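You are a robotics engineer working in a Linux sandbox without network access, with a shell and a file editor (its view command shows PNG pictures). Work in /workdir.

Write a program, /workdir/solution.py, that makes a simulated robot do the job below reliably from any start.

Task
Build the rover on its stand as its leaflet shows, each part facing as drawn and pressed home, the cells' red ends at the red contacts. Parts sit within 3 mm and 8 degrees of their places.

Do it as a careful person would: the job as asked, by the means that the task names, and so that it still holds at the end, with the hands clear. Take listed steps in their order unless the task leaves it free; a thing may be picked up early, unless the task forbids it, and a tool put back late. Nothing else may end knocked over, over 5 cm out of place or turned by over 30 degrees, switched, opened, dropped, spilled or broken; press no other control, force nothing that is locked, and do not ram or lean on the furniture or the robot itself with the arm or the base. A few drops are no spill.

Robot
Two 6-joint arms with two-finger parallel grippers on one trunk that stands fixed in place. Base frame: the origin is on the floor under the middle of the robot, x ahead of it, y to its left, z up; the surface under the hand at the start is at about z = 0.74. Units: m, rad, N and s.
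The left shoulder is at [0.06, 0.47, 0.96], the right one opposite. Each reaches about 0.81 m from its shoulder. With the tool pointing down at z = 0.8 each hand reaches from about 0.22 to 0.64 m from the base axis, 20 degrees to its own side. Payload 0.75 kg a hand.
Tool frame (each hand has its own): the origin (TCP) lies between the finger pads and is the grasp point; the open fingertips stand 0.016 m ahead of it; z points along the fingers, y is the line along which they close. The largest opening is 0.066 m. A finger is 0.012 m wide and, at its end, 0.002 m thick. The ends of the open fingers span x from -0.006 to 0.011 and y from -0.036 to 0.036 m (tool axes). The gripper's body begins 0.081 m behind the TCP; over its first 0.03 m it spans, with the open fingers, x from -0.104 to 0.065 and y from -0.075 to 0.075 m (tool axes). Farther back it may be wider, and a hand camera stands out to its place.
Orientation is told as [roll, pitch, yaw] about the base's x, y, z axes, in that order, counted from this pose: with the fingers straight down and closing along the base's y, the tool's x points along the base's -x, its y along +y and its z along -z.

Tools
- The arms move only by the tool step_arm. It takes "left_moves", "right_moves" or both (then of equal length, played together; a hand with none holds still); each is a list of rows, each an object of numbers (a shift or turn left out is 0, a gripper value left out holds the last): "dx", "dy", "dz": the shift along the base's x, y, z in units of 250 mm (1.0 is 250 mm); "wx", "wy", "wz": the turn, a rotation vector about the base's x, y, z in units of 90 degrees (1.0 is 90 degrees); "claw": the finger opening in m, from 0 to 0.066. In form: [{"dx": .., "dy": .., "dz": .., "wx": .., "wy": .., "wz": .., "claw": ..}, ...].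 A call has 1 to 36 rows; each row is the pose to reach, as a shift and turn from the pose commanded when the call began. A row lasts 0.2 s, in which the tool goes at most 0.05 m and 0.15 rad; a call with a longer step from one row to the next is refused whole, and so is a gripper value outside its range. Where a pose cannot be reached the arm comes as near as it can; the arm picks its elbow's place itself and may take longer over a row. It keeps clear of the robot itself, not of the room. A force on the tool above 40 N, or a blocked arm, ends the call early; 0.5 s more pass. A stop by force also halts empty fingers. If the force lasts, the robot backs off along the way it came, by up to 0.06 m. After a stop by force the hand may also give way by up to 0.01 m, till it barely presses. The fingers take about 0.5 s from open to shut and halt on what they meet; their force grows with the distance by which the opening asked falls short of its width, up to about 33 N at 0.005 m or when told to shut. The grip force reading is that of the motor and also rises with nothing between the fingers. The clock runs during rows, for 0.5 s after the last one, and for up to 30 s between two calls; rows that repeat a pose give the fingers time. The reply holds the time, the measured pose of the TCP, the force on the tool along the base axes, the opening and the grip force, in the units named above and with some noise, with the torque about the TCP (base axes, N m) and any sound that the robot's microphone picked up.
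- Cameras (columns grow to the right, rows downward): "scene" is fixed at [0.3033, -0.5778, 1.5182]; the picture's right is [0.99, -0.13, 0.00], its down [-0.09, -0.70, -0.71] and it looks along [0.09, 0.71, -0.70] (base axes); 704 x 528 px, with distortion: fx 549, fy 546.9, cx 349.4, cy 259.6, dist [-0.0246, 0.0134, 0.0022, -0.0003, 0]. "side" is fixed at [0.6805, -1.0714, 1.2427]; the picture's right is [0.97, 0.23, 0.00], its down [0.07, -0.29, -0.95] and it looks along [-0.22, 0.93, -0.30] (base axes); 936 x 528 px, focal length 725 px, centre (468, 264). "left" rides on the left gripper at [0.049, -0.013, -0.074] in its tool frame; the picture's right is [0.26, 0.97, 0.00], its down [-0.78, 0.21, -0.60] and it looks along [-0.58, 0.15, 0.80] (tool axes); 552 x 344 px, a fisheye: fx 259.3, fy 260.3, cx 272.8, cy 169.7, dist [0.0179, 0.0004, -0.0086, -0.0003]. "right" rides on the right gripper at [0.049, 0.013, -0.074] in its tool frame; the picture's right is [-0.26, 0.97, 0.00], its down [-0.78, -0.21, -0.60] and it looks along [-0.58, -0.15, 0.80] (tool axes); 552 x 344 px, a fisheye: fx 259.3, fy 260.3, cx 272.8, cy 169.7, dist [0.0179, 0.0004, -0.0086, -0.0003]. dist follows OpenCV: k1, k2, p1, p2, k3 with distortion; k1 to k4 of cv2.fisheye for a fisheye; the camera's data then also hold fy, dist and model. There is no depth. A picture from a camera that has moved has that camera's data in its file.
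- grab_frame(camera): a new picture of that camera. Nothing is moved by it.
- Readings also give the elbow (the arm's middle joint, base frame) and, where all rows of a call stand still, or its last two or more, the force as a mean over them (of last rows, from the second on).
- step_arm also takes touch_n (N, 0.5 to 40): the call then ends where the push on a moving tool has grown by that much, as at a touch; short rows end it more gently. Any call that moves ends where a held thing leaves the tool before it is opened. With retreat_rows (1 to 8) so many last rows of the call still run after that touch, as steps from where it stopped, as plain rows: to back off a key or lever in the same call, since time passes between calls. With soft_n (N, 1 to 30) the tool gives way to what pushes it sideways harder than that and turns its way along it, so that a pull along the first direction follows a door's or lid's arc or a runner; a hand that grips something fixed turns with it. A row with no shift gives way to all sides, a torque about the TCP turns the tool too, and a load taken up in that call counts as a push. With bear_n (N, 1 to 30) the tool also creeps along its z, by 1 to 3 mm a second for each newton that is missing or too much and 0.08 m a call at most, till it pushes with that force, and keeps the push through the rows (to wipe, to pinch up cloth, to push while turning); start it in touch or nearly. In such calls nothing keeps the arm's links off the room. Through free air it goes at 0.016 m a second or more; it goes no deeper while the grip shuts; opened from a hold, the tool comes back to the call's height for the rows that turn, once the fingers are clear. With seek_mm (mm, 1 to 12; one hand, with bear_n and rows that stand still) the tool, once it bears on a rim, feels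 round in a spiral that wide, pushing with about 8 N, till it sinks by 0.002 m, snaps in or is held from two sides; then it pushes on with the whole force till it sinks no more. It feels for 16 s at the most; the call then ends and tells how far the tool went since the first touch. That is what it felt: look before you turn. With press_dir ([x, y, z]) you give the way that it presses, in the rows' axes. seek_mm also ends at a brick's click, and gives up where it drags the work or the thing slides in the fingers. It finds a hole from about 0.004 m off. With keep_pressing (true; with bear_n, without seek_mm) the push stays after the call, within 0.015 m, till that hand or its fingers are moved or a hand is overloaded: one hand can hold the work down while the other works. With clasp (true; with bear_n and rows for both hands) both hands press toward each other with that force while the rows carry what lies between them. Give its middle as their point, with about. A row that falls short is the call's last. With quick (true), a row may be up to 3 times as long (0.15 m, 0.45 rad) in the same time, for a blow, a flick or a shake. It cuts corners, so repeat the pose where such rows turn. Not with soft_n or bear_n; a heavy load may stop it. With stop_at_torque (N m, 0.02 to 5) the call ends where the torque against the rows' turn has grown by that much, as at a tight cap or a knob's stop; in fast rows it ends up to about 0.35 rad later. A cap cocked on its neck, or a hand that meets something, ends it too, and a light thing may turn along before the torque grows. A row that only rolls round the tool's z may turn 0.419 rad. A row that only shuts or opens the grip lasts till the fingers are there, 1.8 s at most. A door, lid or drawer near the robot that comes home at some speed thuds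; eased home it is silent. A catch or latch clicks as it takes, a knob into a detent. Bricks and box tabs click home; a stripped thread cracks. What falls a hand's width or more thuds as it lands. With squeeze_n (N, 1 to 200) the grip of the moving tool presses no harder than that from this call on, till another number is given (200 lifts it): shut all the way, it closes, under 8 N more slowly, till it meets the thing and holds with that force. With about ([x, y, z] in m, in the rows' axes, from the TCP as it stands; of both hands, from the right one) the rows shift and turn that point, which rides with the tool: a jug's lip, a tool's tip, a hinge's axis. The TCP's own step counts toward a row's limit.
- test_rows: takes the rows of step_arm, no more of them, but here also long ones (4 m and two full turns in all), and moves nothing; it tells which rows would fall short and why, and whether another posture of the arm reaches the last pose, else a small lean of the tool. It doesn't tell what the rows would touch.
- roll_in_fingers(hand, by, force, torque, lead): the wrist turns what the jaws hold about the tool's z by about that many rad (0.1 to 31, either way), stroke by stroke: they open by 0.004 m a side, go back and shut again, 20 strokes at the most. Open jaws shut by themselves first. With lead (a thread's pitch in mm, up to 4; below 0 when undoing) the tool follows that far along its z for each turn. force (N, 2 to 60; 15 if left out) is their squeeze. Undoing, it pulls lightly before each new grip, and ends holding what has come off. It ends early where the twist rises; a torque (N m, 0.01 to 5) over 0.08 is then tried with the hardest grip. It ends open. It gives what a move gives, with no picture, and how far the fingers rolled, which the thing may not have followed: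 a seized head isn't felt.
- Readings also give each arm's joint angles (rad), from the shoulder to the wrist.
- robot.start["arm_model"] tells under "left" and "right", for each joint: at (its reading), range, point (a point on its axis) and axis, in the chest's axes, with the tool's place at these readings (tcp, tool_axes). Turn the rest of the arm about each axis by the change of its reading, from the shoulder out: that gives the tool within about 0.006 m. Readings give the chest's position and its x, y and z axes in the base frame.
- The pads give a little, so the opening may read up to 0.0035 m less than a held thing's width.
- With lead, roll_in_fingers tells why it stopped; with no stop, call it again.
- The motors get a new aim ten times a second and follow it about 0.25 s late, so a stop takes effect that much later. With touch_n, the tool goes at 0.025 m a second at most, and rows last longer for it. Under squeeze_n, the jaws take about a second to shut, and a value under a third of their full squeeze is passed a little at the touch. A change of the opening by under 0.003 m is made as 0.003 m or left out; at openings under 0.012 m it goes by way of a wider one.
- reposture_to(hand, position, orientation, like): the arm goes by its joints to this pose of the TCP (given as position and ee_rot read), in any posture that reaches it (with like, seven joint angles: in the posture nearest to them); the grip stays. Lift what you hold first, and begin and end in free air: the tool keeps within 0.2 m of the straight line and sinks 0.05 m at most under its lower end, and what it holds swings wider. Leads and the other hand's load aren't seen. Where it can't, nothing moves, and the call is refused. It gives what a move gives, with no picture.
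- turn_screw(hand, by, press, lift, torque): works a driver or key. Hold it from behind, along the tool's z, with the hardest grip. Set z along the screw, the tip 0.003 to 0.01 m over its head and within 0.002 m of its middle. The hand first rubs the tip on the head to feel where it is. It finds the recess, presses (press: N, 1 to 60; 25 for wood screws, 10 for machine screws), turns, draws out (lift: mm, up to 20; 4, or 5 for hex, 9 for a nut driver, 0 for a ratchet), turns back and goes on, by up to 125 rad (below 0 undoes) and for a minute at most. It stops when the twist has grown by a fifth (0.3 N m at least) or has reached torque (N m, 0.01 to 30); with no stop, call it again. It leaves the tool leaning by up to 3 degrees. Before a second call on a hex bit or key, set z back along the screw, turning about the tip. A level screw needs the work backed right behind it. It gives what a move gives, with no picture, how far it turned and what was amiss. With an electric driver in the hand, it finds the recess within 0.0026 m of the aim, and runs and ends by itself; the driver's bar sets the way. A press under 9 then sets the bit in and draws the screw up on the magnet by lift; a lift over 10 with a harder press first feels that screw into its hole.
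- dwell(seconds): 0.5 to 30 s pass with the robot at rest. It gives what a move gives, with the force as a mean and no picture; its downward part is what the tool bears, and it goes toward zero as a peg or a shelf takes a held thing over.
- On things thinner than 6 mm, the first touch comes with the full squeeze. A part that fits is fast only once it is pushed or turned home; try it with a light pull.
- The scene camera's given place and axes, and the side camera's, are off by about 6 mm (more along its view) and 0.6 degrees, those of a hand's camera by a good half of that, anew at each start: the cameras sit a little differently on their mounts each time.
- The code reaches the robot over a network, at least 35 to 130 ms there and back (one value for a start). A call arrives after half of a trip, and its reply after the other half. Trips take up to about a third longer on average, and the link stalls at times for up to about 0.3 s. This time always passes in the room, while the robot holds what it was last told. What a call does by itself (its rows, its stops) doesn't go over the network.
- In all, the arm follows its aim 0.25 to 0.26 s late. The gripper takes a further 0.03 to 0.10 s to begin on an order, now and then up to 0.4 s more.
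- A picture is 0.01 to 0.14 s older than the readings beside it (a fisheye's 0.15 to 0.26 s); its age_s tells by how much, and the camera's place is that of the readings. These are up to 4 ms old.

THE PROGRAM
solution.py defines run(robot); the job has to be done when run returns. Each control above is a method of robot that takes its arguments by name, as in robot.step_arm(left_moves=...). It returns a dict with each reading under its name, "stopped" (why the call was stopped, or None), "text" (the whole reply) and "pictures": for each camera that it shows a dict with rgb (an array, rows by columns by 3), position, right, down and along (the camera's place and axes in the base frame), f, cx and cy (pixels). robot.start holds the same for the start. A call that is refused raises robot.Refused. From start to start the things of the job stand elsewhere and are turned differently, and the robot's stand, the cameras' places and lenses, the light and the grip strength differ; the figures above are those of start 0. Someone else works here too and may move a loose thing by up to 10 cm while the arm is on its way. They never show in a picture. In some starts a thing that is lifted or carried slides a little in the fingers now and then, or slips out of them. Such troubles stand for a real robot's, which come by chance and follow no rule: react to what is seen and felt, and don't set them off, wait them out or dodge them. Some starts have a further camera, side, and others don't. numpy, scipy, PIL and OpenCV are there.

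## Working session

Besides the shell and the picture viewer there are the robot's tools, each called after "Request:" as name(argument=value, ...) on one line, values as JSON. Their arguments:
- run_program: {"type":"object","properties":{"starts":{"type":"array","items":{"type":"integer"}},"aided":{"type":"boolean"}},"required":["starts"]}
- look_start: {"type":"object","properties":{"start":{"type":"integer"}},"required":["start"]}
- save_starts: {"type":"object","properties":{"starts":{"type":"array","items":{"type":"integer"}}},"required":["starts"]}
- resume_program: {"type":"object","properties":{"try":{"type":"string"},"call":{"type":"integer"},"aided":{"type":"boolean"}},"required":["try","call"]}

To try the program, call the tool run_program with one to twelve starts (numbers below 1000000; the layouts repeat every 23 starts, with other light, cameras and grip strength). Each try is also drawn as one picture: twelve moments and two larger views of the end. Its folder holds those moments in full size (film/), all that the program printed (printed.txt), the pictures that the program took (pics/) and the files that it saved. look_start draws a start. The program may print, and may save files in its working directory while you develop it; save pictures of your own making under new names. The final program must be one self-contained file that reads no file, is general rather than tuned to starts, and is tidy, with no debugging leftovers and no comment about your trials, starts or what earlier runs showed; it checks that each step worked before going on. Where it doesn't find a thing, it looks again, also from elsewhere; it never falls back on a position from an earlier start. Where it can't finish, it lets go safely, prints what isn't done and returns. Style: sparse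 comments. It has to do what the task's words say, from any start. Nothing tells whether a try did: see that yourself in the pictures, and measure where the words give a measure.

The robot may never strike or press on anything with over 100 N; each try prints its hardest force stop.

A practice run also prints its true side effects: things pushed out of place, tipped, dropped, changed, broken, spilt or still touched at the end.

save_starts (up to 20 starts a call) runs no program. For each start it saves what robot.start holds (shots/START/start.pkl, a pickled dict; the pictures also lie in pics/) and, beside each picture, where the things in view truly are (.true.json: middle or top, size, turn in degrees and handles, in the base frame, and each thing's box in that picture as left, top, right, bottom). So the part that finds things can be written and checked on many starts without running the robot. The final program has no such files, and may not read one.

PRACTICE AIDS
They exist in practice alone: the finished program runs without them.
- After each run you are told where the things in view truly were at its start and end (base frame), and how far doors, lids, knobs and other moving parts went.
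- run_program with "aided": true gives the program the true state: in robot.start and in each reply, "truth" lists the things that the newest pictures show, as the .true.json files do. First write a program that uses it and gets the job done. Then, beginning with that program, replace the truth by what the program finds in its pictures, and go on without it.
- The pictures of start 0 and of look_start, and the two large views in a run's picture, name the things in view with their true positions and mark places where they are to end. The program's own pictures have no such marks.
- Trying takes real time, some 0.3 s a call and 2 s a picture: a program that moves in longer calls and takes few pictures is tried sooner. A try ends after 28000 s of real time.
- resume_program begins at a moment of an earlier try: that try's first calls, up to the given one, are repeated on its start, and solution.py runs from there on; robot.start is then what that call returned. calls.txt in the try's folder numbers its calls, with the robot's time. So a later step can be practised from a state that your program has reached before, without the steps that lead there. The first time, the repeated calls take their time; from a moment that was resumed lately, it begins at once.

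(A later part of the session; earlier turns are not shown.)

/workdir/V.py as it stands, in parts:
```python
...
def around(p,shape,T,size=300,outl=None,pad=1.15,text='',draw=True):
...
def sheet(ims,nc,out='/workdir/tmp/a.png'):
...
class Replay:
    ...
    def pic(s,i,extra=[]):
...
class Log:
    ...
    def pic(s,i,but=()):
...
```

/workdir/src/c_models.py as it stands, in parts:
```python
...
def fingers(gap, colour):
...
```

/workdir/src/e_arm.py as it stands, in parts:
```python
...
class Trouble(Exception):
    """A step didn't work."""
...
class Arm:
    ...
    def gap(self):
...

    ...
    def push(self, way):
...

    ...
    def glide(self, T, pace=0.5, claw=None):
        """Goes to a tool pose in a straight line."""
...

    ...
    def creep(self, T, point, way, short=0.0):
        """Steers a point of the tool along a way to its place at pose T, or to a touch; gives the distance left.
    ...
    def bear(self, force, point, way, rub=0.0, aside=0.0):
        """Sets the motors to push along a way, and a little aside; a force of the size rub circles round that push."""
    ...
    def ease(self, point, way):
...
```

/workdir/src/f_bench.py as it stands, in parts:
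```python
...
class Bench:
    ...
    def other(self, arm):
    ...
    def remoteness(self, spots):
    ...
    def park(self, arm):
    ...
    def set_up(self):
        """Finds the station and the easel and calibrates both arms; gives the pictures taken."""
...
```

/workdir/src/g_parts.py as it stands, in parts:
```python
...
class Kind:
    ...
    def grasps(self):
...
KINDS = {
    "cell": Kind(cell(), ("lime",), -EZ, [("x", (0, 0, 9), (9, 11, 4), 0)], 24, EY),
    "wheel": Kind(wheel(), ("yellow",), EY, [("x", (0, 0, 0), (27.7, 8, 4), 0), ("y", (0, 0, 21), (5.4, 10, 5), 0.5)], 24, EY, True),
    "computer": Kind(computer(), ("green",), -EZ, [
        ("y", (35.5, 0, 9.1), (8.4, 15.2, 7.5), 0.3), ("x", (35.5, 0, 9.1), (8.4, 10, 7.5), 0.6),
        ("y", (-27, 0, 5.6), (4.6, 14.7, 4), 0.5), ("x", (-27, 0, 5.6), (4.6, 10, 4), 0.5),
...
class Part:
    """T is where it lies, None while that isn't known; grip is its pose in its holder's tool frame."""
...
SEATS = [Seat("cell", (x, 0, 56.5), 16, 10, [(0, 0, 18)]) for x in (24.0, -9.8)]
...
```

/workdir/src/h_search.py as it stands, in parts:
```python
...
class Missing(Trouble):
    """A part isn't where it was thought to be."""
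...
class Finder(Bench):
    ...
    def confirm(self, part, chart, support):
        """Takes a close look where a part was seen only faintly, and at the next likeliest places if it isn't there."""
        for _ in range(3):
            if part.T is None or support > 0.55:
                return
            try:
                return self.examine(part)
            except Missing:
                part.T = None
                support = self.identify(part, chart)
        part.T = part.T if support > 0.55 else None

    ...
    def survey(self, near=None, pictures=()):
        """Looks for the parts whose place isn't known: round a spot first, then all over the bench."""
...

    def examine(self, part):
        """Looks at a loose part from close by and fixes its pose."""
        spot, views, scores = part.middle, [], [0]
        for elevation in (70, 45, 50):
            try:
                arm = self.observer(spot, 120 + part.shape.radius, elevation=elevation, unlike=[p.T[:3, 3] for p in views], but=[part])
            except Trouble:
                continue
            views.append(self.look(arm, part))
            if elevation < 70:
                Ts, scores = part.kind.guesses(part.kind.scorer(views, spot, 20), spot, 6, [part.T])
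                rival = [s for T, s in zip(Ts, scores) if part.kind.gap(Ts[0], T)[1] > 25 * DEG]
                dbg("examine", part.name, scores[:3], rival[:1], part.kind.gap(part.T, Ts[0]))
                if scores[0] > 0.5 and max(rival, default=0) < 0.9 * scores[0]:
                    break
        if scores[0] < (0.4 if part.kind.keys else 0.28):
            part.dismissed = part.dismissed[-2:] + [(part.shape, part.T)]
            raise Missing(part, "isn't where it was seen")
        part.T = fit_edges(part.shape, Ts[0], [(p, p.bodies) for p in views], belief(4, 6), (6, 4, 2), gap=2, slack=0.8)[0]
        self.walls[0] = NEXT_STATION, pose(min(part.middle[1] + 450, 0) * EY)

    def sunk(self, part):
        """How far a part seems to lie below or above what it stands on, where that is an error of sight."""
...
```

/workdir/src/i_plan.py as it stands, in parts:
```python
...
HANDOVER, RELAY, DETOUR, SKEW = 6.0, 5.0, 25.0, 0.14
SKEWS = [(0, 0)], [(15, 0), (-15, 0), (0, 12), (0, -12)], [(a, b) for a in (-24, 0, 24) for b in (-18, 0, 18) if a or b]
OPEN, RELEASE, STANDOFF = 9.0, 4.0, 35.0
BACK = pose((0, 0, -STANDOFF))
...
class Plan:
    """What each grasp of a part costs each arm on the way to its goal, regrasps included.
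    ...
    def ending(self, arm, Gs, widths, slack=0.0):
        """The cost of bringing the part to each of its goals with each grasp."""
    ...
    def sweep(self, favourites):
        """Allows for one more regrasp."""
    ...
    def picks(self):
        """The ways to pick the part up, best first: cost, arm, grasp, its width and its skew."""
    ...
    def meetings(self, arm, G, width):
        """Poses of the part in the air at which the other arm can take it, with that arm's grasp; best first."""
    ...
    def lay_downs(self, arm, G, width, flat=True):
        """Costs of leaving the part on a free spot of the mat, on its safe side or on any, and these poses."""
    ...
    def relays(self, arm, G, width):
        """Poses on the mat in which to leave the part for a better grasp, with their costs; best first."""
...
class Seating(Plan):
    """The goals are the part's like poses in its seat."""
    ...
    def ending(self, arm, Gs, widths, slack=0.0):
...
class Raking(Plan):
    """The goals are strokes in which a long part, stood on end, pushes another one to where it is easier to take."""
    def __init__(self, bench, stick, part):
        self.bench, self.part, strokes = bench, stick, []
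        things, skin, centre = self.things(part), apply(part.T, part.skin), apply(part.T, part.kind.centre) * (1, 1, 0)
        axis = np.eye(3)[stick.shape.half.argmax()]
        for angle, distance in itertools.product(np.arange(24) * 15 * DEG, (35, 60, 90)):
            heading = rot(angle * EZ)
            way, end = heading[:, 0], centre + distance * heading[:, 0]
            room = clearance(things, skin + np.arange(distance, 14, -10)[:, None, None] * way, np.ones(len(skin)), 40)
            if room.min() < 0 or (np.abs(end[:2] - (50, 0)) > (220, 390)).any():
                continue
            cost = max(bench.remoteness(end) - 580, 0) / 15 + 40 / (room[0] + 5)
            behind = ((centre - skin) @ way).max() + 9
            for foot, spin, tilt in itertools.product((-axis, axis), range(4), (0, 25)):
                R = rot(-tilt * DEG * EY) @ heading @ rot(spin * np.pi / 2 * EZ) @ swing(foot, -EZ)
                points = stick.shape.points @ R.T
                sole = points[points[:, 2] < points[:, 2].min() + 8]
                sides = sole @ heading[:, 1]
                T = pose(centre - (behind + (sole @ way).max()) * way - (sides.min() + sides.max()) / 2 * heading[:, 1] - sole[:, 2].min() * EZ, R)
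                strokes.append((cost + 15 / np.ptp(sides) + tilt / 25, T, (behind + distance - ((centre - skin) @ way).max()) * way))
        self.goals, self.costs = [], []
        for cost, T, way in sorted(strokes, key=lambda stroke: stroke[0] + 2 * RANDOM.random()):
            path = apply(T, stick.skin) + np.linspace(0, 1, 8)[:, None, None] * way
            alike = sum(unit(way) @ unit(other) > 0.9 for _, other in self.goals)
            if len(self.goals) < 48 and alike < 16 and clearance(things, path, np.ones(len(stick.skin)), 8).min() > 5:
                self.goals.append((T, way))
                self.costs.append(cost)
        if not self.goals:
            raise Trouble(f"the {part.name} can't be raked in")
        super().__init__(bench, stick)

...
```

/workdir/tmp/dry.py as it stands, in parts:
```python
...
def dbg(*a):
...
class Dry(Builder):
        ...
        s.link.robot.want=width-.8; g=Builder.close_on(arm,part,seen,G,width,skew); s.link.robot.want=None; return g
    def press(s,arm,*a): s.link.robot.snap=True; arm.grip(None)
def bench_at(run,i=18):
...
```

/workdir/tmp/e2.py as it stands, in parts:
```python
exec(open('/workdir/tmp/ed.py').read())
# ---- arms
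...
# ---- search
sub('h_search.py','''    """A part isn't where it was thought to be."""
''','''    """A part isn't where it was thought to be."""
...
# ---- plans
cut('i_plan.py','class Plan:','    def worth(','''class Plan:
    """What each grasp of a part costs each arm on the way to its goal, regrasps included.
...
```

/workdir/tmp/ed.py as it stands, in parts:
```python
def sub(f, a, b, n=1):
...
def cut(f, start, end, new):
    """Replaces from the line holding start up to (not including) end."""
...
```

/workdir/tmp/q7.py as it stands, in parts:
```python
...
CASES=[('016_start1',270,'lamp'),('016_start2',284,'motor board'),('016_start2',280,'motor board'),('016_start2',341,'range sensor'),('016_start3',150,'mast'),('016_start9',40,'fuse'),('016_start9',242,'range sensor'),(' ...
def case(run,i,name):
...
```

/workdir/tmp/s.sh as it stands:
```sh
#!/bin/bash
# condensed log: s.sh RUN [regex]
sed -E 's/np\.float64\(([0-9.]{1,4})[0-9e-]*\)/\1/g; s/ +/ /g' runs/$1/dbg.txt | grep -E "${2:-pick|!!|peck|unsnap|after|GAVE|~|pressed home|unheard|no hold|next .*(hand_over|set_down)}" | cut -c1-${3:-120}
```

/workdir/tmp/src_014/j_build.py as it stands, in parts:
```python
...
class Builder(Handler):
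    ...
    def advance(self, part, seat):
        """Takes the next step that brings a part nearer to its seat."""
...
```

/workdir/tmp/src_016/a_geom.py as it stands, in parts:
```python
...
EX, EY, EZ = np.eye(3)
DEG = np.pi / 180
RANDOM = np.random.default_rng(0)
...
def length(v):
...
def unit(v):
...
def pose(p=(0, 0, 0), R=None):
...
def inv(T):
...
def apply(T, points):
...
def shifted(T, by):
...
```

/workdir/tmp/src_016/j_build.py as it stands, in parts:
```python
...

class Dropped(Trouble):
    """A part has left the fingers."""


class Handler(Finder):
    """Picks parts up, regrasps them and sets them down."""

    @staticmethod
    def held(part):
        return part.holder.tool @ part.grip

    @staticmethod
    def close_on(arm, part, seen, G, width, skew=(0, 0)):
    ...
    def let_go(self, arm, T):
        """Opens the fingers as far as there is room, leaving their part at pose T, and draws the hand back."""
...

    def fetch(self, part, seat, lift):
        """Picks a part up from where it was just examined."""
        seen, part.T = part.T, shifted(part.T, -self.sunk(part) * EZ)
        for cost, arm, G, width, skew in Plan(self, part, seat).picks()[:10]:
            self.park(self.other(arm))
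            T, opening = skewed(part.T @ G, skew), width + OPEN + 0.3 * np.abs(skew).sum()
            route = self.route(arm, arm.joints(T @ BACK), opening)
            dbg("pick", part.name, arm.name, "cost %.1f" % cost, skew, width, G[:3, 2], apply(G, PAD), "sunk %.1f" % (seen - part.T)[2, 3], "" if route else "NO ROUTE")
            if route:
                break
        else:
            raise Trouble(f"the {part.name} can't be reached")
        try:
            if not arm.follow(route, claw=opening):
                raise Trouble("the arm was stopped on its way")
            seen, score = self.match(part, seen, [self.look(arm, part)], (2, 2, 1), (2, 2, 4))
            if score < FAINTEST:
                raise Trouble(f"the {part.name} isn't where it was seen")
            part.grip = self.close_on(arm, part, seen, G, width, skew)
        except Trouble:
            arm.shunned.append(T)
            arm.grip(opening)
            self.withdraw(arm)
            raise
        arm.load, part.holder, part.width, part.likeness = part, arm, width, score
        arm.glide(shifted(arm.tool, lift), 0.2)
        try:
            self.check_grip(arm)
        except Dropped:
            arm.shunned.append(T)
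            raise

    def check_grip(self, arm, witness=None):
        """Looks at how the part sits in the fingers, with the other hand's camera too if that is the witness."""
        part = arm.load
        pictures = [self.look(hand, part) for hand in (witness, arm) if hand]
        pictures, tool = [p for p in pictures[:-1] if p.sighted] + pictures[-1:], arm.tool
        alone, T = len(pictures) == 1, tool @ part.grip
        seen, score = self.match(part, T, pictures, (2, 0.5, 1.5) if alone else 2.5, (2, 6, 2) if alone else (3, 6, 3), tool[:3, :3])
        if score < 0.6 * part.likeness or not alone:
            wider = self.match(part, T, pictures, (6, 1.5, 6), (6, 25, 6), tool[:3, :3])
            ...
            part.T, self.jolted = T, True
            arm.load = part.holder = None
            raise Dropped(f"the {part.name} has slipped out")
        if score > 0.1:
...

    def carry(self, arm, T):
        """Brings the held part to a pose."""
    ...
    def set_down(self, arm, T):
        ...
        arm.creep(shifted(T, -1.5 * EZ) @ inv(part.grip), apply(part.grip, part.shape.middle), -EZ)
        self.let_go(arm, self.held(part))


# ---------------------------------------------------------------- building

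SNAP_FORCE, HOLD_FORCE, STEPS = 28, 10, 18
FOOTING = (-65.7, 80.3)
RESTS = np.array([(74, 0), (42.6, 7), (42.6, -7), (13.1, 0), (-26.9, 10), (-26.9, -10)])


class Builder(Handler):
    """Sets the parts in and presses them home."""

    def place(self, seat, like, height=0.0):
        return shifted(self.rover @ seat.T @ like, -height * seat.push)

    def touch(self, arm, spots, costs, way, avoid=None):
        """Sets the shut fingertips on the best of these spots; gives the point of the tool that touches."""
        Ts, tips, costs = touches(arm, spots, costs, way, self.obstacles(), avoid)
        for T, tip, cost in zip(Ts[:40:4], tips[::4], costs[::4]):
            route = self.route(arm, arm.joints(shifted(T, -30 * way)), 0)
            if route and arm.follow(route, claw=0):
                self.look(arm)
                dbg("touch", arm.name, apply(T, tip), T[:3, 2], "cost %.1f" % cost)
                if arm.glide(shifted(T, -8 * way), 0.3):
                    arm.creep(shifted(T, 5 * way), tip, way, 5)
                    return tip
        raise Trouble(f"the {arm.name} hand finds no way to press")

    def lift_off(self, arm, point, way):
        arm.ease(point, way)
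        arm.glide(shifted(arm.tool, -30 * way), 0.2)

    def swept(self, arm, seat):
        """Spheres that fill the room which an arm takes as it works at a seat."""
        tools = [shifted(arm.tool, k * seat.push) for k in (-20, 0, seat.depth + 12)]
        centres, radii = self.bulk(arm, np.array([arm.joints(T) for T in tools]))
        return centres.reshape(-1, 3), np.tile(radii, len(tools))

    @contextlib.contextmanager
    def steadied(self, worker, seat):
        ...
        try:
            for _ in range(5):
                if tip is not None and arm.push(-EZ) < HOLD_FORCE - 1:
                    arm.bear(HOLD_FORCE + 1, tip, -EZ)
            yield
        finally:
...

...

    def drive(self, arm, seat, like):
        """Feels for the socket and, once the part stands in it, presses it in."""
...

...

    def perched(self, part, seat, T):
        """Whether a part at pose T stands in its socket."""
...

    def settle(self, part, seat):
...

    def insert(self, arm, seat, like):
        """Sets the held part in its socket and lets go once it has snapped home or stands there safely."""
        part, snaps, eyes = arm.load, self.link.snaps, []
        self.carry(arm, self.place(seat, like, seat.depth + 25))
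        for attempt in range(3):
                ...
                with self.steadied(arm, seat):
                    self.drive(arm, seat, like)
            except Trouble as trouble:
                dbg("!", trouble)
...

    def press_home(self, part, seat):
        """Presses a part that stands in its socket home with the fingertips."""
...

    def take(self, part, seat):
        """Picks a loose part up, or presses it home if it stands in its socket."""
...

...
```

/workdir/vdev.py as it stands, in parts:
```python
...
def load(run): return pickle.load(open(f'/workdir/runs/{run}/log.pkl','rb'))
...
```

```bash
cd /workdir && cat > tmp/e3.py <<'E'
exec(open('/workdir/tmp/ed.py').read())
sub('j_build.py','''class Dropped(Trouble):
    """A part has left the fingers."""
''','''class OutOfReach(Trouble):
    """No hand can get its fingers round a part."""
''')
sub('j_build.py','''    def fetch(self, part, seat, lift):
        """Picks a part up from where it was just examined."""
        seen, part.T = part.T, shifted(part.T, -self.sunk(part) * EZ)
        for cost, arm, G, width, skew in Plan(self, part, seat).picks()[:10]:''','''    def fetch(self, plan, lift=30 * EZ):
        """Picks a part up from where it was just examined."""
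        part = plan.part
        seen, part.T = part.T, shifted(part.T, -self.sunk(part) * EZ)
        for cost, arm, G, width, skew in plan.picks()[:10]:''')
sub('j_build.py','''raise Trouble(f"the {part.name} can't be reached")''','''raise OutOfReach(f"the {part.name} can't be reached")''')
sub('j_build.py','''        except Dropped:
            arm.shunned''','''        except Missing:
            arm.shunned''')
sub('j_build.py','''raise Dropped(f"the {part.name} has slipped out")''','''raise Missing(part, "has slipped out")''')
sub('j_build.py','''        self.let_go(arm, self.held(part))


# ---''','''        self.let_go(arm, self.held(part))

    def put_aside(self, arm):
        plan = Plan(self, arm.load)
        self.park(self.other(arm))
        for flat in (True, False):
            costs, Ts = plan.lay_downs(arm, inv(arm.load.grip), arm.load.width, flat)
            if len(costs):
                return self.set_down(arm, Ts[costs.argmin()])
        raise Trouble(f"no place to leave the {arm.load.name}")

    def forward(self, plan, finish):
        """Finishes a plan with the grasp that holds the part, or has it grasped anew where that is the better way."""
        part = plan.part
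        arm, G = part.holder, inv(part.grip)
        direct = plan.ending(arm, G[None], np.array([part.width]), 1.5)[0]
        ways = [(direct.min(), finish, [plan.goals[direct.argmin()]])]
        if direct.min() > RELAY:
            for _ in range(3):
                ways += [(cost, self.hand_over, rest) for cost, *rest in plan.meetings(arm, G, part.width)[:1]]
                ways += [(cost, self.set_down, rest) for cost, *rest in plan.relays(arm, G, part.width)[:1]]
                if min(way[0] for way in ways) < np.inf:
                    break
                plan.sweep({arm: plan.grasps.costs for arm in self.arms})
        cost, action, arguments = min(ways, key=lambda way: way[0])
        dbg("next", part.name, arm.name, [(getattr(way[1], "__name__", "finish"), round(float(way[0]), 1)) for way in ways])
        if np.isinf(cost):
            return self.put_aside(arm)
        self.park(self.other(arm))
        return action(arm, *arguments)

    def persist(self, name, step, near=(0, 0, 0)):
        """Repeats a step on a loose part until it succeeds, with a little less room to spare after each setback."""
        setbacks, shaken, reason = 0, False, f"the {name} isn't in place"
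        for arm in self.arms:
            arm.shunned = []
        for _ in range(STEPS):
            spare, self.leeway = [part for part in self.parts if part.name == name and not part.seat], min(setbacks / 2, 2)
            part = min(spare, key=lambda part: -1 if part.holder else np.inf if part.T is None else length(part.middle - near))
            if part.T is None:
                self.search(spare)
                continue
            try:
                for arm in self.arms:
                    if arm.load and shaken:
                        self.check_grip(arm)
                    if arm.load not in (None, part):
                        self.put_aside(arm)
                shaken = False
                if step(part):
                    return
            except Missing as trouble:
                dbg("!!", trouble)
                spot, trouble.part.T, reason = trouble.part.middle, None, trouble
                self.survey(spot)
            except Trouble as trouble:
                dbg("!!", trouble)
                setbacks, shaken, reason = setbacks + 1, True, trouble
        raise Trouble(reason)

    # ------------------------------------------------------------ parts that lie too far away

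    def stroke(self, arm, goal):
        """Feels for the mat with the end of the held part and draws it along just above."""
        (start, way), stick = goal, arm.load
        self.carry(arm, shifted(start, 35 * EZ))
        T, foot = start @ inv(stick.grip), apply(stick.grip, stick.kind.corners[apply(start, stick.kind.corners)[:, 2].argmin()])
        if not arm.glide(shifted(T, 10 * EZ), 0.3):
            raise Trouble("the arm was stopped on its way")
        arm.creep(shifted(T, -4 * EZ), foot, -EZ)
        arm.ease(foot, -EZ)
        T = shifted(arm.tool, 1.5 * EZ)
        dbg("stroke", stick.name, arm.name, way, "height %.1f" % apply(arm.tool, foot)[2])
        drawn = arm.glide(T, 0.1) and arm.glide(shifted(T, way), 0.12)
        arm.glide(shifted(arm.tool, 35 * EZ - 5 * unit(way)), 0.2)
        return drawn

    def rake(self, part):
        """Pushes a part toward the robot with a long one."""
        def cost(stick):
            with contextlib.suppress(Trouble):
                return min((way[0] for way in Raking(self, stick, part).picks()), default=np.inf)
            return np.inf

        def step(stick):
            if not stick.holder:
                self.examine(stick)
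                return self.fetch(Raking(self, stick, part))
            return self.forward(Raking(self, stick, part), stroke)

        def stroke(arm, goal):
            drawn = self.stroke(arm, goal)
            part.T = shifted(part.T, goal[1] - STROKE_GAP * unit(goal[1]))
            return drawn

        sticks = {other.name: other for other in self.parts if other.name in STICKS and other.T is not None and not other.seat and other is not part}
        costs = {name: cost(stick) for name, stick in sticks.items()}
        dbg("rake", part.name, part.middle, costs)
        if min(costs.values(), default=np.inf) >= DETOUR:
            raise Trouble(f"the {part.name} can't be reached")
        self.persist(min(costs, key=costs.get), step)

    def obtain(self, plan):
        """Picks a part up, or rakes it in where no hand gets to it."""
        try:
            self.fetch(plan)
        except OutOfReach:
            if self.remoteness(plan.part.middle) < FAR and self.leeway < 1.5:
                raise
            self.rake(plan.part)

    def bring_near(self, part):
        if part.holder:
            self.put_aside(part.holder)
        elif self.remoteness(part.middle) > FAR:
            self.examine(part)
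            self.obtain(Plan(self, part))
        return not part.holder and self.remoteness(part.middle) <= FAR and not any(arm.load for arm in self.arms)


# ---''')
sub('j_build.py','''class Handler(Finder):''','''STEPS, FAR, STICKS = 18, 660, ("mast", "bumper", "wheel")


class Handler(Finder):''')
sub('j_build.py','''SNAP_FORCE, HOLD_FORCE, STEPS = 28, 10, 18
''','''# Steps of push and of the rubbing force across it, in newtons.
FEELING = (6, 0), (7, 1.5), (7, 2.5), (7, 2.5), (8, 3.5)
PRESSING = (13, 0), (19, 0), (24, 0), (28, 0), (28, 2), (28, 3)
HOLDING = 11
''')
sub('j_build.py','''            for _ in range(5):
                if tip is not None and arm.push(-EZ) < HOLD_FORCE - 1:
                    arm.bear(HOLD_FORCE + 1, tip, -EZ)
''','''            for _ in range(2 * (tip is not None)):
                arm.bear(HOLDING, tip, -EZ)
''')
cut('j_build.py','    def drive(','    def perched(','''    def drive(self, arm, seat, goal):
        """Feels for the socket and, once the part stands in it, presses it in."""
        part, snaps, way = arm.load, self.link.snaps, seat.push
        point, target = apply(part.grip, part.kind.tip), apply(goal, part.kind.tip)

        def errors():
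            error = target - apply(arm.tool, point)
            dbg("  feel", -error, "push %.1f" % arm.push(way), arm.force)
            return error @ way, error - (error @ way) * way

        arm.creep(goal @ inv(part.grip), point, way, seat.depth)
        left, aside = errors()
        for force, rub in FEELING:
            if left > seat.inside and length(aside) < 5 and self.link.snaps == snaps:
                arm.bear(force, point, way, rub, unit(aside) * np.clip(1.5 * length(aside) - 0.8, 0, 2.5))
                left, aside = errors()
        if left < seat.inside + 1.4 and length(aside) < 3.5:
            self.press(arm, point, way, left, snaps)
        arm.ease(point, way)

    def press(self, arm, point, way, travel, snaps):
        """Pushes ever harder until a part has snapped home since that count, or gives way where it shouldn't."""
        begin, self.jolted = apply(arm.tool, point), True
        for force, rub in PRESSING:
            moved = apply(arm.tool, point) - begin
            if self.link.snaps > snaps or length(np.cross(moved, way)) > 5 or moved @ way > travel + 3 + 0.2 * arm.push(way):
                break
            arm.bear(force, point, way, rub)
            dbg("  press", apply(arm.tool, point) - begin, "push %.1f" % arm.push(way), arm.force, self.link.snaps - snaps)

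''')
sub('j_build.py','''    def insert(self, arm, seat, like):
        """Sets the held part in its socket and lets go once it has snapped home or stands there safely."""
        part, snaps, eyes = arm.load, self.link.snaps, []
''','''    def insert(self, seat, arm, like):
        """Sets the held part in its socket and lets go once it has snapped home or stands there safely."""
        part, snaps, eyes = arm.load, self.link.snaps, []
        part.pressed = 0
''')
sub('j_build.py','''                    self.drive(arm, seat, like)
''','''                    self.drive(arm, seat, shifted(self.place(seat, like), 0.5 * attempt * unit(np.cross(seat.push, RANDOM.normal(size=3)))))
''')
cut('j_build.py','    def take(self',None,'''    def advance(self, seat, part):
        """Takes a part one step toward its seat; True once it is home."""
        if part.holder:
            self.forward(Seating(self, part, seat), functools.partial(self.insert, seat))
            return bool(part.seat)
        self.examine(part)
        shift, turn = part.kind.gap(part.T, self.place(seat, pose()))
        dbg("lies", part.name, "%.1f %.1f" % (shift, turn / DEG), part.pressed)
        if not self.perched(part, seat, part.T):
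            self.obtain(Seating(self, part, seat))
        elif part.pressed < 2:
            self.press_home(part, seat)
        elif shift < 2 and turn < 4 * DEG:
            self.settle(part, seat)
        else:
            self.fetch(Seating(self, part, seat), -(seat.depth + 12) * seat.push)
        return bool(part.seat)

    def fill(self, seat):
        if seat.name == "bumper":
            # The bumper is the best rake for the mast, so the mast comes near while the bumper is still loose.
            with contextlib.suppress(Trouble):
                self.persist("mast", self.bring_near)
        self.persist(seat.name, functools.partial(self.advance, seat), seat.T[:3, 3])

    def finish(self):
        """Lays down whatever is still held and takes the hands away."""
        for arm in sorted(self.arms, key=lambda arm: bool(arm.load)):
            with contextlib.suppress(Trouble):
                if arm.load:
                    self.put_aside(arm)
            with contextlib.suppress(Trouble):
                self.park(arm)


def run(robot):
    builder = Builder(robot, [Part(seat.name) for seat in SEATS])
    try:
        builder.survey(pictures=builder.set_up())
        for seat in SEATS:
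            builder.fill(seat)
    except Trouble as trouble:
        print(f"Not finished: {trouble}. Not in place:", ", ".join(part.name for part in builder.parts if not part.seat))
    builder.finish()
''')
sub('h_search.py','''    def examine(self, part):''','''    def search(self, parts):
        """Looks everywhere for one of these parts, also where they were ruled out."""
        for part in parts:
            part.dismissed = []
        self.survey()
        if all(part.T is None for part in parts):
            raise Trouble(f"no {parts[0].name} is in sight")

    def examine(self, part):''')
sub('i_plan.py','''OPEN, RELEASE, STANDOFF = 9.0, 4.0, 35.0''','''OPEN, RELEASE, STANDOFF, STROKE_GAP = 9.0, 4.0, 35.0, 9.0''')
sub('i_plan.py','''.max() + 9
''','''.max() + STROKE_GAP
''')
sub('i_plan.py','''(behind + distance - ((centre - skin) @ way).max()) * way''','''(STROKE_GAP + distance) * way''')
E
python tmp/e3.py && sed -i 's/def press(s,arm,\*a): s.link.robot.snap=True; arm.grip(None)/def press(s,arm,*a): s.link.robot.snap=True; arm.grip(None)/; s/r\[h+._ft_force.\]=np.zeros(3)/r[h+"_ft_force"]=r[h+"_torque"]=np.zeros(3)/' tmp/dry.py && cat > tmp/q13.py <<'E'
exec(open('/workdir/tmp/q7.py').read().split("if __name__")[0])
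import resource
CASES+=[('014_start13',100,'mast')]
for k in map(int,sys.argv[1:]):
    run,i,name=CASES[k]; b,part,seat=case(run,i,name); B=b; t=time.time()
    print('==',run,name,part.middle,int(b.remoteness(part.middle)),'picks',len(Seating(b,part,seat).picks()))
    for s in {p.name:p for p in b.parts if p.name in STICKS and not p.seat and p is not part and p.T is not None}.values():
        s.T=shifted(s.T,-b.sunk(s)*EZ); t=time.time()
        try:
            R=Raking(b,s,part); P=R.picks(); v=[R.values[a].min() for a in b.arms]
            print('  ',s.name,len(R.goals),np.unique(np.array([w for _,w in R.goals]).round(),axis=0)[:,:2].tolist(),'values',np.array(v),'pick','%.1f'%P[0][0] if P else None,'%.0fs'%(time.time()-t))
        except Trouble as e: print('  ',s.name,e)
print(resource.getrusage(0).ru_maxrss/1000)
E
OMP_NUM_THREADS=1 python tmp/q13.py 0 1 3 4 5 > tmp/o1 2>&1 & OMP_NUM_THREADS=1 python tmp/q13.py 6 7 8 9 10 > tmp/o2 2>&1; wait; cat tmp/o1 tmp/o2 | cut -c1-220
```

```text
Traceback (most recent call last):
  File "/workdir/tmp/q13.py", line 1, in <module>
    exec(open('/workdir/tmp/q7.py').read().split("if __name__")[0])
    ~~~~^^^^^^^^^^^^^^^^^^^^^^^^^^^^^^^^^^^^^^^^^^^^^^^^^^^^^^^^^^^
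  File "<string>", line 1
    exec(open('/workdir/tmp/dry.py').read().split("
                                                  ^
SyntaxError: unterminated string literal (detected at line 1)
Traceback (most recent call last):
  File "/workdir/tmp/q13.py", line 1, in <module>
    exec(open('/workdir/tmp/q7.py').read().split("if __name__")[0])
    ~~~~^^^^^^^^^^^^^^^^^^^^^^^^^^^^^^^^^^^^^^^^^^^^^^^^^^^^^^^^^^^
  File "<string>", line 1
    exec(open('/workdir/tmp/dry.py').read().split("
                                                  ^
SyntaxError: unterminated string literal (detected at line 1)
```

```bash
cd /workdir && sed -i '1s/split("if __name__")/rsplit("if __name__",1)/' tmp/q13.py && OMP_NUM_THREADS=1 python tmp/q13.py 0 1 3 4 5 > tmp/o1 2>&1 & cd /workdir; sleep 1; OMP_NUM_THREADS=1 python tmp/q13.py 6 7 8 9 10 > tmp/o2 2>&1; wait; cat tmp/o1 tmp/o2 | cut -c1-220
```

```text
== 016_start1 lamp [152.5  16.2  12. ] 726 picks 0
   bumper 48 [[-70.0, 70.0], [-49.0, 49.0], [-49.0, 86.0], [-38.0, 22.0], [-35.0, -60.0], [-26.0, -96.0], [-26.0, 96.0], [-22.0, -38.0], [-18.0, -67.0], [-0.0, -99.0], [26.0, -96.0]] values [6.7 6.5] pick 10.5 2s
   mast 48 [[-70.0, 70.0], [-50.0, -86.0], [-49.0, 49.0], [-49.0, 86.0], [-35.0, -60.0], [-34.0, 60.0], [-26.0, -96.0], [-26.0, 96.0], [-18.0, -67.0], [-18.0, 67.0], [-0.0, -99.0], [0.0, 69.0], [0.0, 99.0]] values [6.2 5
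   wheel 48 [[-70.0, 70.0], [-49.0, 49.0], [-49.0, 86.0], [-43.0, 11.0], [-38.0, 22.0], [-35.0, -60.0], [-34.0, 60.0], [-31.0, -31.0], [-31.0, 31.0], [-26.0, -96.0], [-26.0, 96.0], [-18.0, -67.0], [-18.0, 67.0], [-0.0, -
== 016_start2 motor board [168.1  18.   11.8] 721 picks 0
   bumper 48 [[-70.0, 70.0], [-60.0, 34.0], [-50.0, -86.0], [-49.0, 86.0], [-44.0, 0.0], [-43.0, 11.0], [-38.0, 22.0], [-26.0, -96.0], [-26.0, 96.0], [0.0, 99.0], [18.0, 67.0], [26.0, 96.0]] values [ 6.8 12.8] pick 13.1 
   mast 48 [[-70.0, 70.0], [-60.0, 34.0], [-50.0, -86.0], [-49.0, 49.0], [-49.0, 86.0], [-43.0, -11.0], [-43.0, 11.0], [-38.0, 22.0], [-26.0, -96.0], [-26.0, 96.0], [-18.0, 67.0], [0.0, 69.0], [0.0, 99.0], [26.0, 96.0]] 
   wheel 48 [[-70.0, 70.0], [-67.0, 18.0], [-60.0, 34.0], [-50.0, -86.0], [-49.0, 49.0], [-49.0, 86.0], [-44.0, 0.0], [-43.0, 11.0], [-38.0, 22.0], [-26.0, -96.0], [-26.0, 96.0], [0.0, 69.0], [0.0, 99.0], [26.0, 96.0]] v
== 016_start2 range sensor [ 254.2 -446.4    9.2] 663 picks 0
   mast 2 [[0.0, 99.0]] values [16.2  9.7] pick 21.4 1s
   wheel 8 [[0.0, 99.0]] values [inf inf] pick 25.0 0s
== 016_start3 mast [187.   -0.2   8.8] 731 picks 0
   wheel 48 [[-49.0, 86.0], [-35.0, -60.0], [-34.0, 60.0], [-31.0, 31.0], [-26.0, 96.0], [-22.0, -38.0], [-18.0, -67.0], [-18.0, 67.0], [0.0, 99.0]] values [inf inf] pick 25.0 1s
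== 016_start9 fuse [ 268.4 -228.1    2.4] 707 picks 0
   bumper 48 [[-99.0, 0.0], [-96.0, -26.0], [-96.0, 26.0], [-86.0, -50.0], [-86.0, 49.0], [-70.0, -70.0], [-50.0, -86.0]] values [inf 5.3] pick 5.6 1s
   mast 48 [[-99.0, 0.0], [-96.0, -26.0], [-86.0, -50.0], [-70.0, -70.0], [-67.0, -18.0], [-67.0, 18.0], [-50.0, -86.0], [-35.0, -60.0], [-26.0, -96.0], [-18.0, -67.0]] values [inf 4.8] pick 8.8 1s
   wheel 48 [[-99.0, 0.0], [-96.0, -26.0], [-86.0, -50.0], [-70.0, -70.0], [-69.0, 0.0], [-67.0, 18.0], [-50.0, -86.0], [-26.0, -96.0]] values [inf inf] pick 25.0 1s
393.216
== 016_start9 range sensor [151.9  40.2   7.4] 700 picks 0
   mast 48 [[-96.0, 26.0], [-86.0, 49.0], [-70.0, 70.0], [-67.0, 18.0], [-49.0, 86.0], [-34.0, 60.0], [-18.0, 67.0], [-11.0, 43.0], [0.0, 44.0], [0.0, 69.0], [0.0, 99.0], [18.0, 67.0], [26.0, 96.0]] values [ 5.5 12.1] pi
   wheel 48 [[-96.0, 26.0], [-86.0, 49.0], [-70.0, 70.0], [-49.0, 86.0], [-34.0, 60.0], [-18.0, 67.0], [-11.0, 43.0], [0.0, 44.0], [0.0, 69.0], [0.0, 99.0], [18.0, 67.0], [26.0, 96.0]] values [inf inf] pick 25.0 1s
== 016_start12 fuse [ -11.3 -116.     3.5] 607 picks 0
   bumper the fuse can't be raked in
   mast the fuse can't be raked in
   wheel the fuse can't be raked in
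== 016_start12 range sensor [ 136.4 -152.7   10.1] 687 picks 1
   mast the range sensor can't be raked in
   wheel the range sensor can't be raked in
== 016_start17 fuse [132.1  92.4   2.6] 631 picks 0
   bumper 48 [[-99.0, 0.0], [-96.0, -26.0], [-96.0, 26.0], [-69.0, 0.0], [-67.0, -18.0], [-67.0, 18.0], [-60.0, 34.0], [-43.0, -11.0], [-38.0, -22.0], [-38.0, 22.0], [-31.0, 31.0], [-22.0, 38.0], [26.0, 96.0]] values [2.
   mast 48 [[-99.0, 0.0], [-96.0, -26.0], [-96.0, 26.0], [-69.0, 0.0], [-67.0, -18.0], [-67.0, 18.0], [-60.0, 34.0], [-38.0, -22.0], [-38.0, 22.0], [-31.0, 31.0], [18.0, 67.0], [26.0, 96.0], [35.0, 60.0]] values [1.7 7.3
   wheel 48 [[-99.0, 0.0], [-96.0, -26.0], [-96.0, 26.0], [-69.0, 0.0], [-67.0, -18.0], [-67.0, 18.0], [-60.0, -35.0], [-60.0, 34.0], [-43.0, -11.0], [-38.0, -22.0], [-38.0, 22.0], [-31.0, 31.0], [-22.0, 38.0], [26.0, 96
== 016_start22 heat sink [170.5 -21.3   8. ] 725 picks 0
   bumper 48 [[-86.0, -50.0], [-70.0, -70.0], [-49.0, -49.0], [-49.0, 86.0], [-43.0, -11.0], [-35.0, -60.0], [-26.0, -96.0], [-26.0, 96.0], [-18.0, -67.0], [-0.0, -99.0], [-0.0, -69.0], [18.0, -67.0], [26.0, -96.0]] valu
   mast 48 [[-86.0, -50.0], [-70.0, -70.0], [-60.0, -35.0], [-49.0, -49.0], [-49.0, 86.0], [-44.0, 0.0], [-43.0, -11.0], [-38.0, -22.0], [-35.0, -60.0], [-26.0, -96.0], [-26.0, 96.0], [-18.0, -67.0], [-0.0, -99.0], [26.0
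   wheel 48 [[-86.0, -50.0], [-70.0, -70.0], [-60.0, -35.0], [-49.0, -49.0], [-49.0, 86.0], [-44.0, 0.0], [-43.0, -11.0], [-38.0, -22.0], [-35.0, -60.0], [-26.0, -96.0], [-26.0, 96.0], [-18.0, -67.0], [-0.0, -99.0], [-0.
370.176
```

```bash
cd /workdir && cat > tmp/q14.py <<'E'
exec(open('/workdir/V.py').read())
ims=[]
for run,ii,name in (('016_start12',(38,39),'fuse'),('016_start12',(145,146),'range sensor')):
    L=Log(run)
    for i in ii:
        T=[T for n,T,*_ in L.pics[ii[-1]+1]['parts'] if n==name][0]; ims.append(around(L.pic(i,[name]),KINDS[name].shape,T,380,pad=70/KINDS[name].shape.radius))
sheet(ims,4)
E
OMP_NUM_THREADS=1 python tmp/q14.py; bash tmp/s.sh 016_start12 "(pick|!!|closed|GAVE|next).*(fuse|range)" 130 | head -40
```

```text
 214 c132 p39 !! the fuse can't be reached
 228 c137 p41 pick fuse left cost 21.8 (24, 0) 19.0 [ 1. -0. 0.] [-3.6 0. 17. ] sunk 0.7 
 245 c150 p42 closed fuse [-2.2 -1.1] gap 21.6 of 19.0 33.1
 247 c152 p43 next fuse left [('insert', inf), ('set_down', 16.1)]
 279 c174 p46 pick fuse right cost 11.2 (0, 0) 20.0 [-1. 0. 0.] [ 3.6 -0. 10. ] sunk 0.7 
 302 c193 p47 closed fuse [ 0.6 -0.8] gap 18.3 of 20.0 33.2
 304 c195 p48 next fuse right [('insert', inf), ('hand_over', 8.6)]
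 331 c209 p50 closed fuse [-0.5 0.3] gap 17.9 of 19.0 32.8
 339 c214 p51 next fuse left [('insert', 0.5)]
1036 c681 p146 !! the range sensor can't be reached
1056 c688 p149 pick range sensor left cost 21.8 (24, 18) 45.0 [-0.5 0. 0.9] [ 0.6 0. 13. ] sunk 1.0 
1074 c700 p150 closed range sensor [-1.8 0.3] gap 0.0 of 45.0 25.8
1078 c702 p150 !! the range sensor isn't between the fingers
1088 c706 p152 !! the range sensor can't be reached
1100 c711 p154 !! the range sensor can't be reached
1118 c719 p157 !! the range sensor can't be reached
1125 c723 p159 !! the range sensor can't be reached
1134 c727 p161 !! the range sensor can't be reached
1144 c731 p163 !! the range sensor can't be reached
1153 c735 p165 !! the range sensor can't be reached
1162 c739 p167 !! the range sensor can't be reached
1172 c743 p169 !! the range sensor can't be reached
1181 c747 p171 !! the range sensor can't be reached
1190 c751 p173 !! the range sensor can't be reached
1199 c755 p175 !! the range sensor can't be reached
1208 c759 p177 !! the range sensor can't be reached
1217 c763 p179 !! the range sensor can't be reached
1226 c767 p181 !! the range sensor can't be reached
1236 c771 p183 !! the range sensor can't be reached
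1236 c771 p183 GAVE UP range sensor the range sensor can't be reached
```

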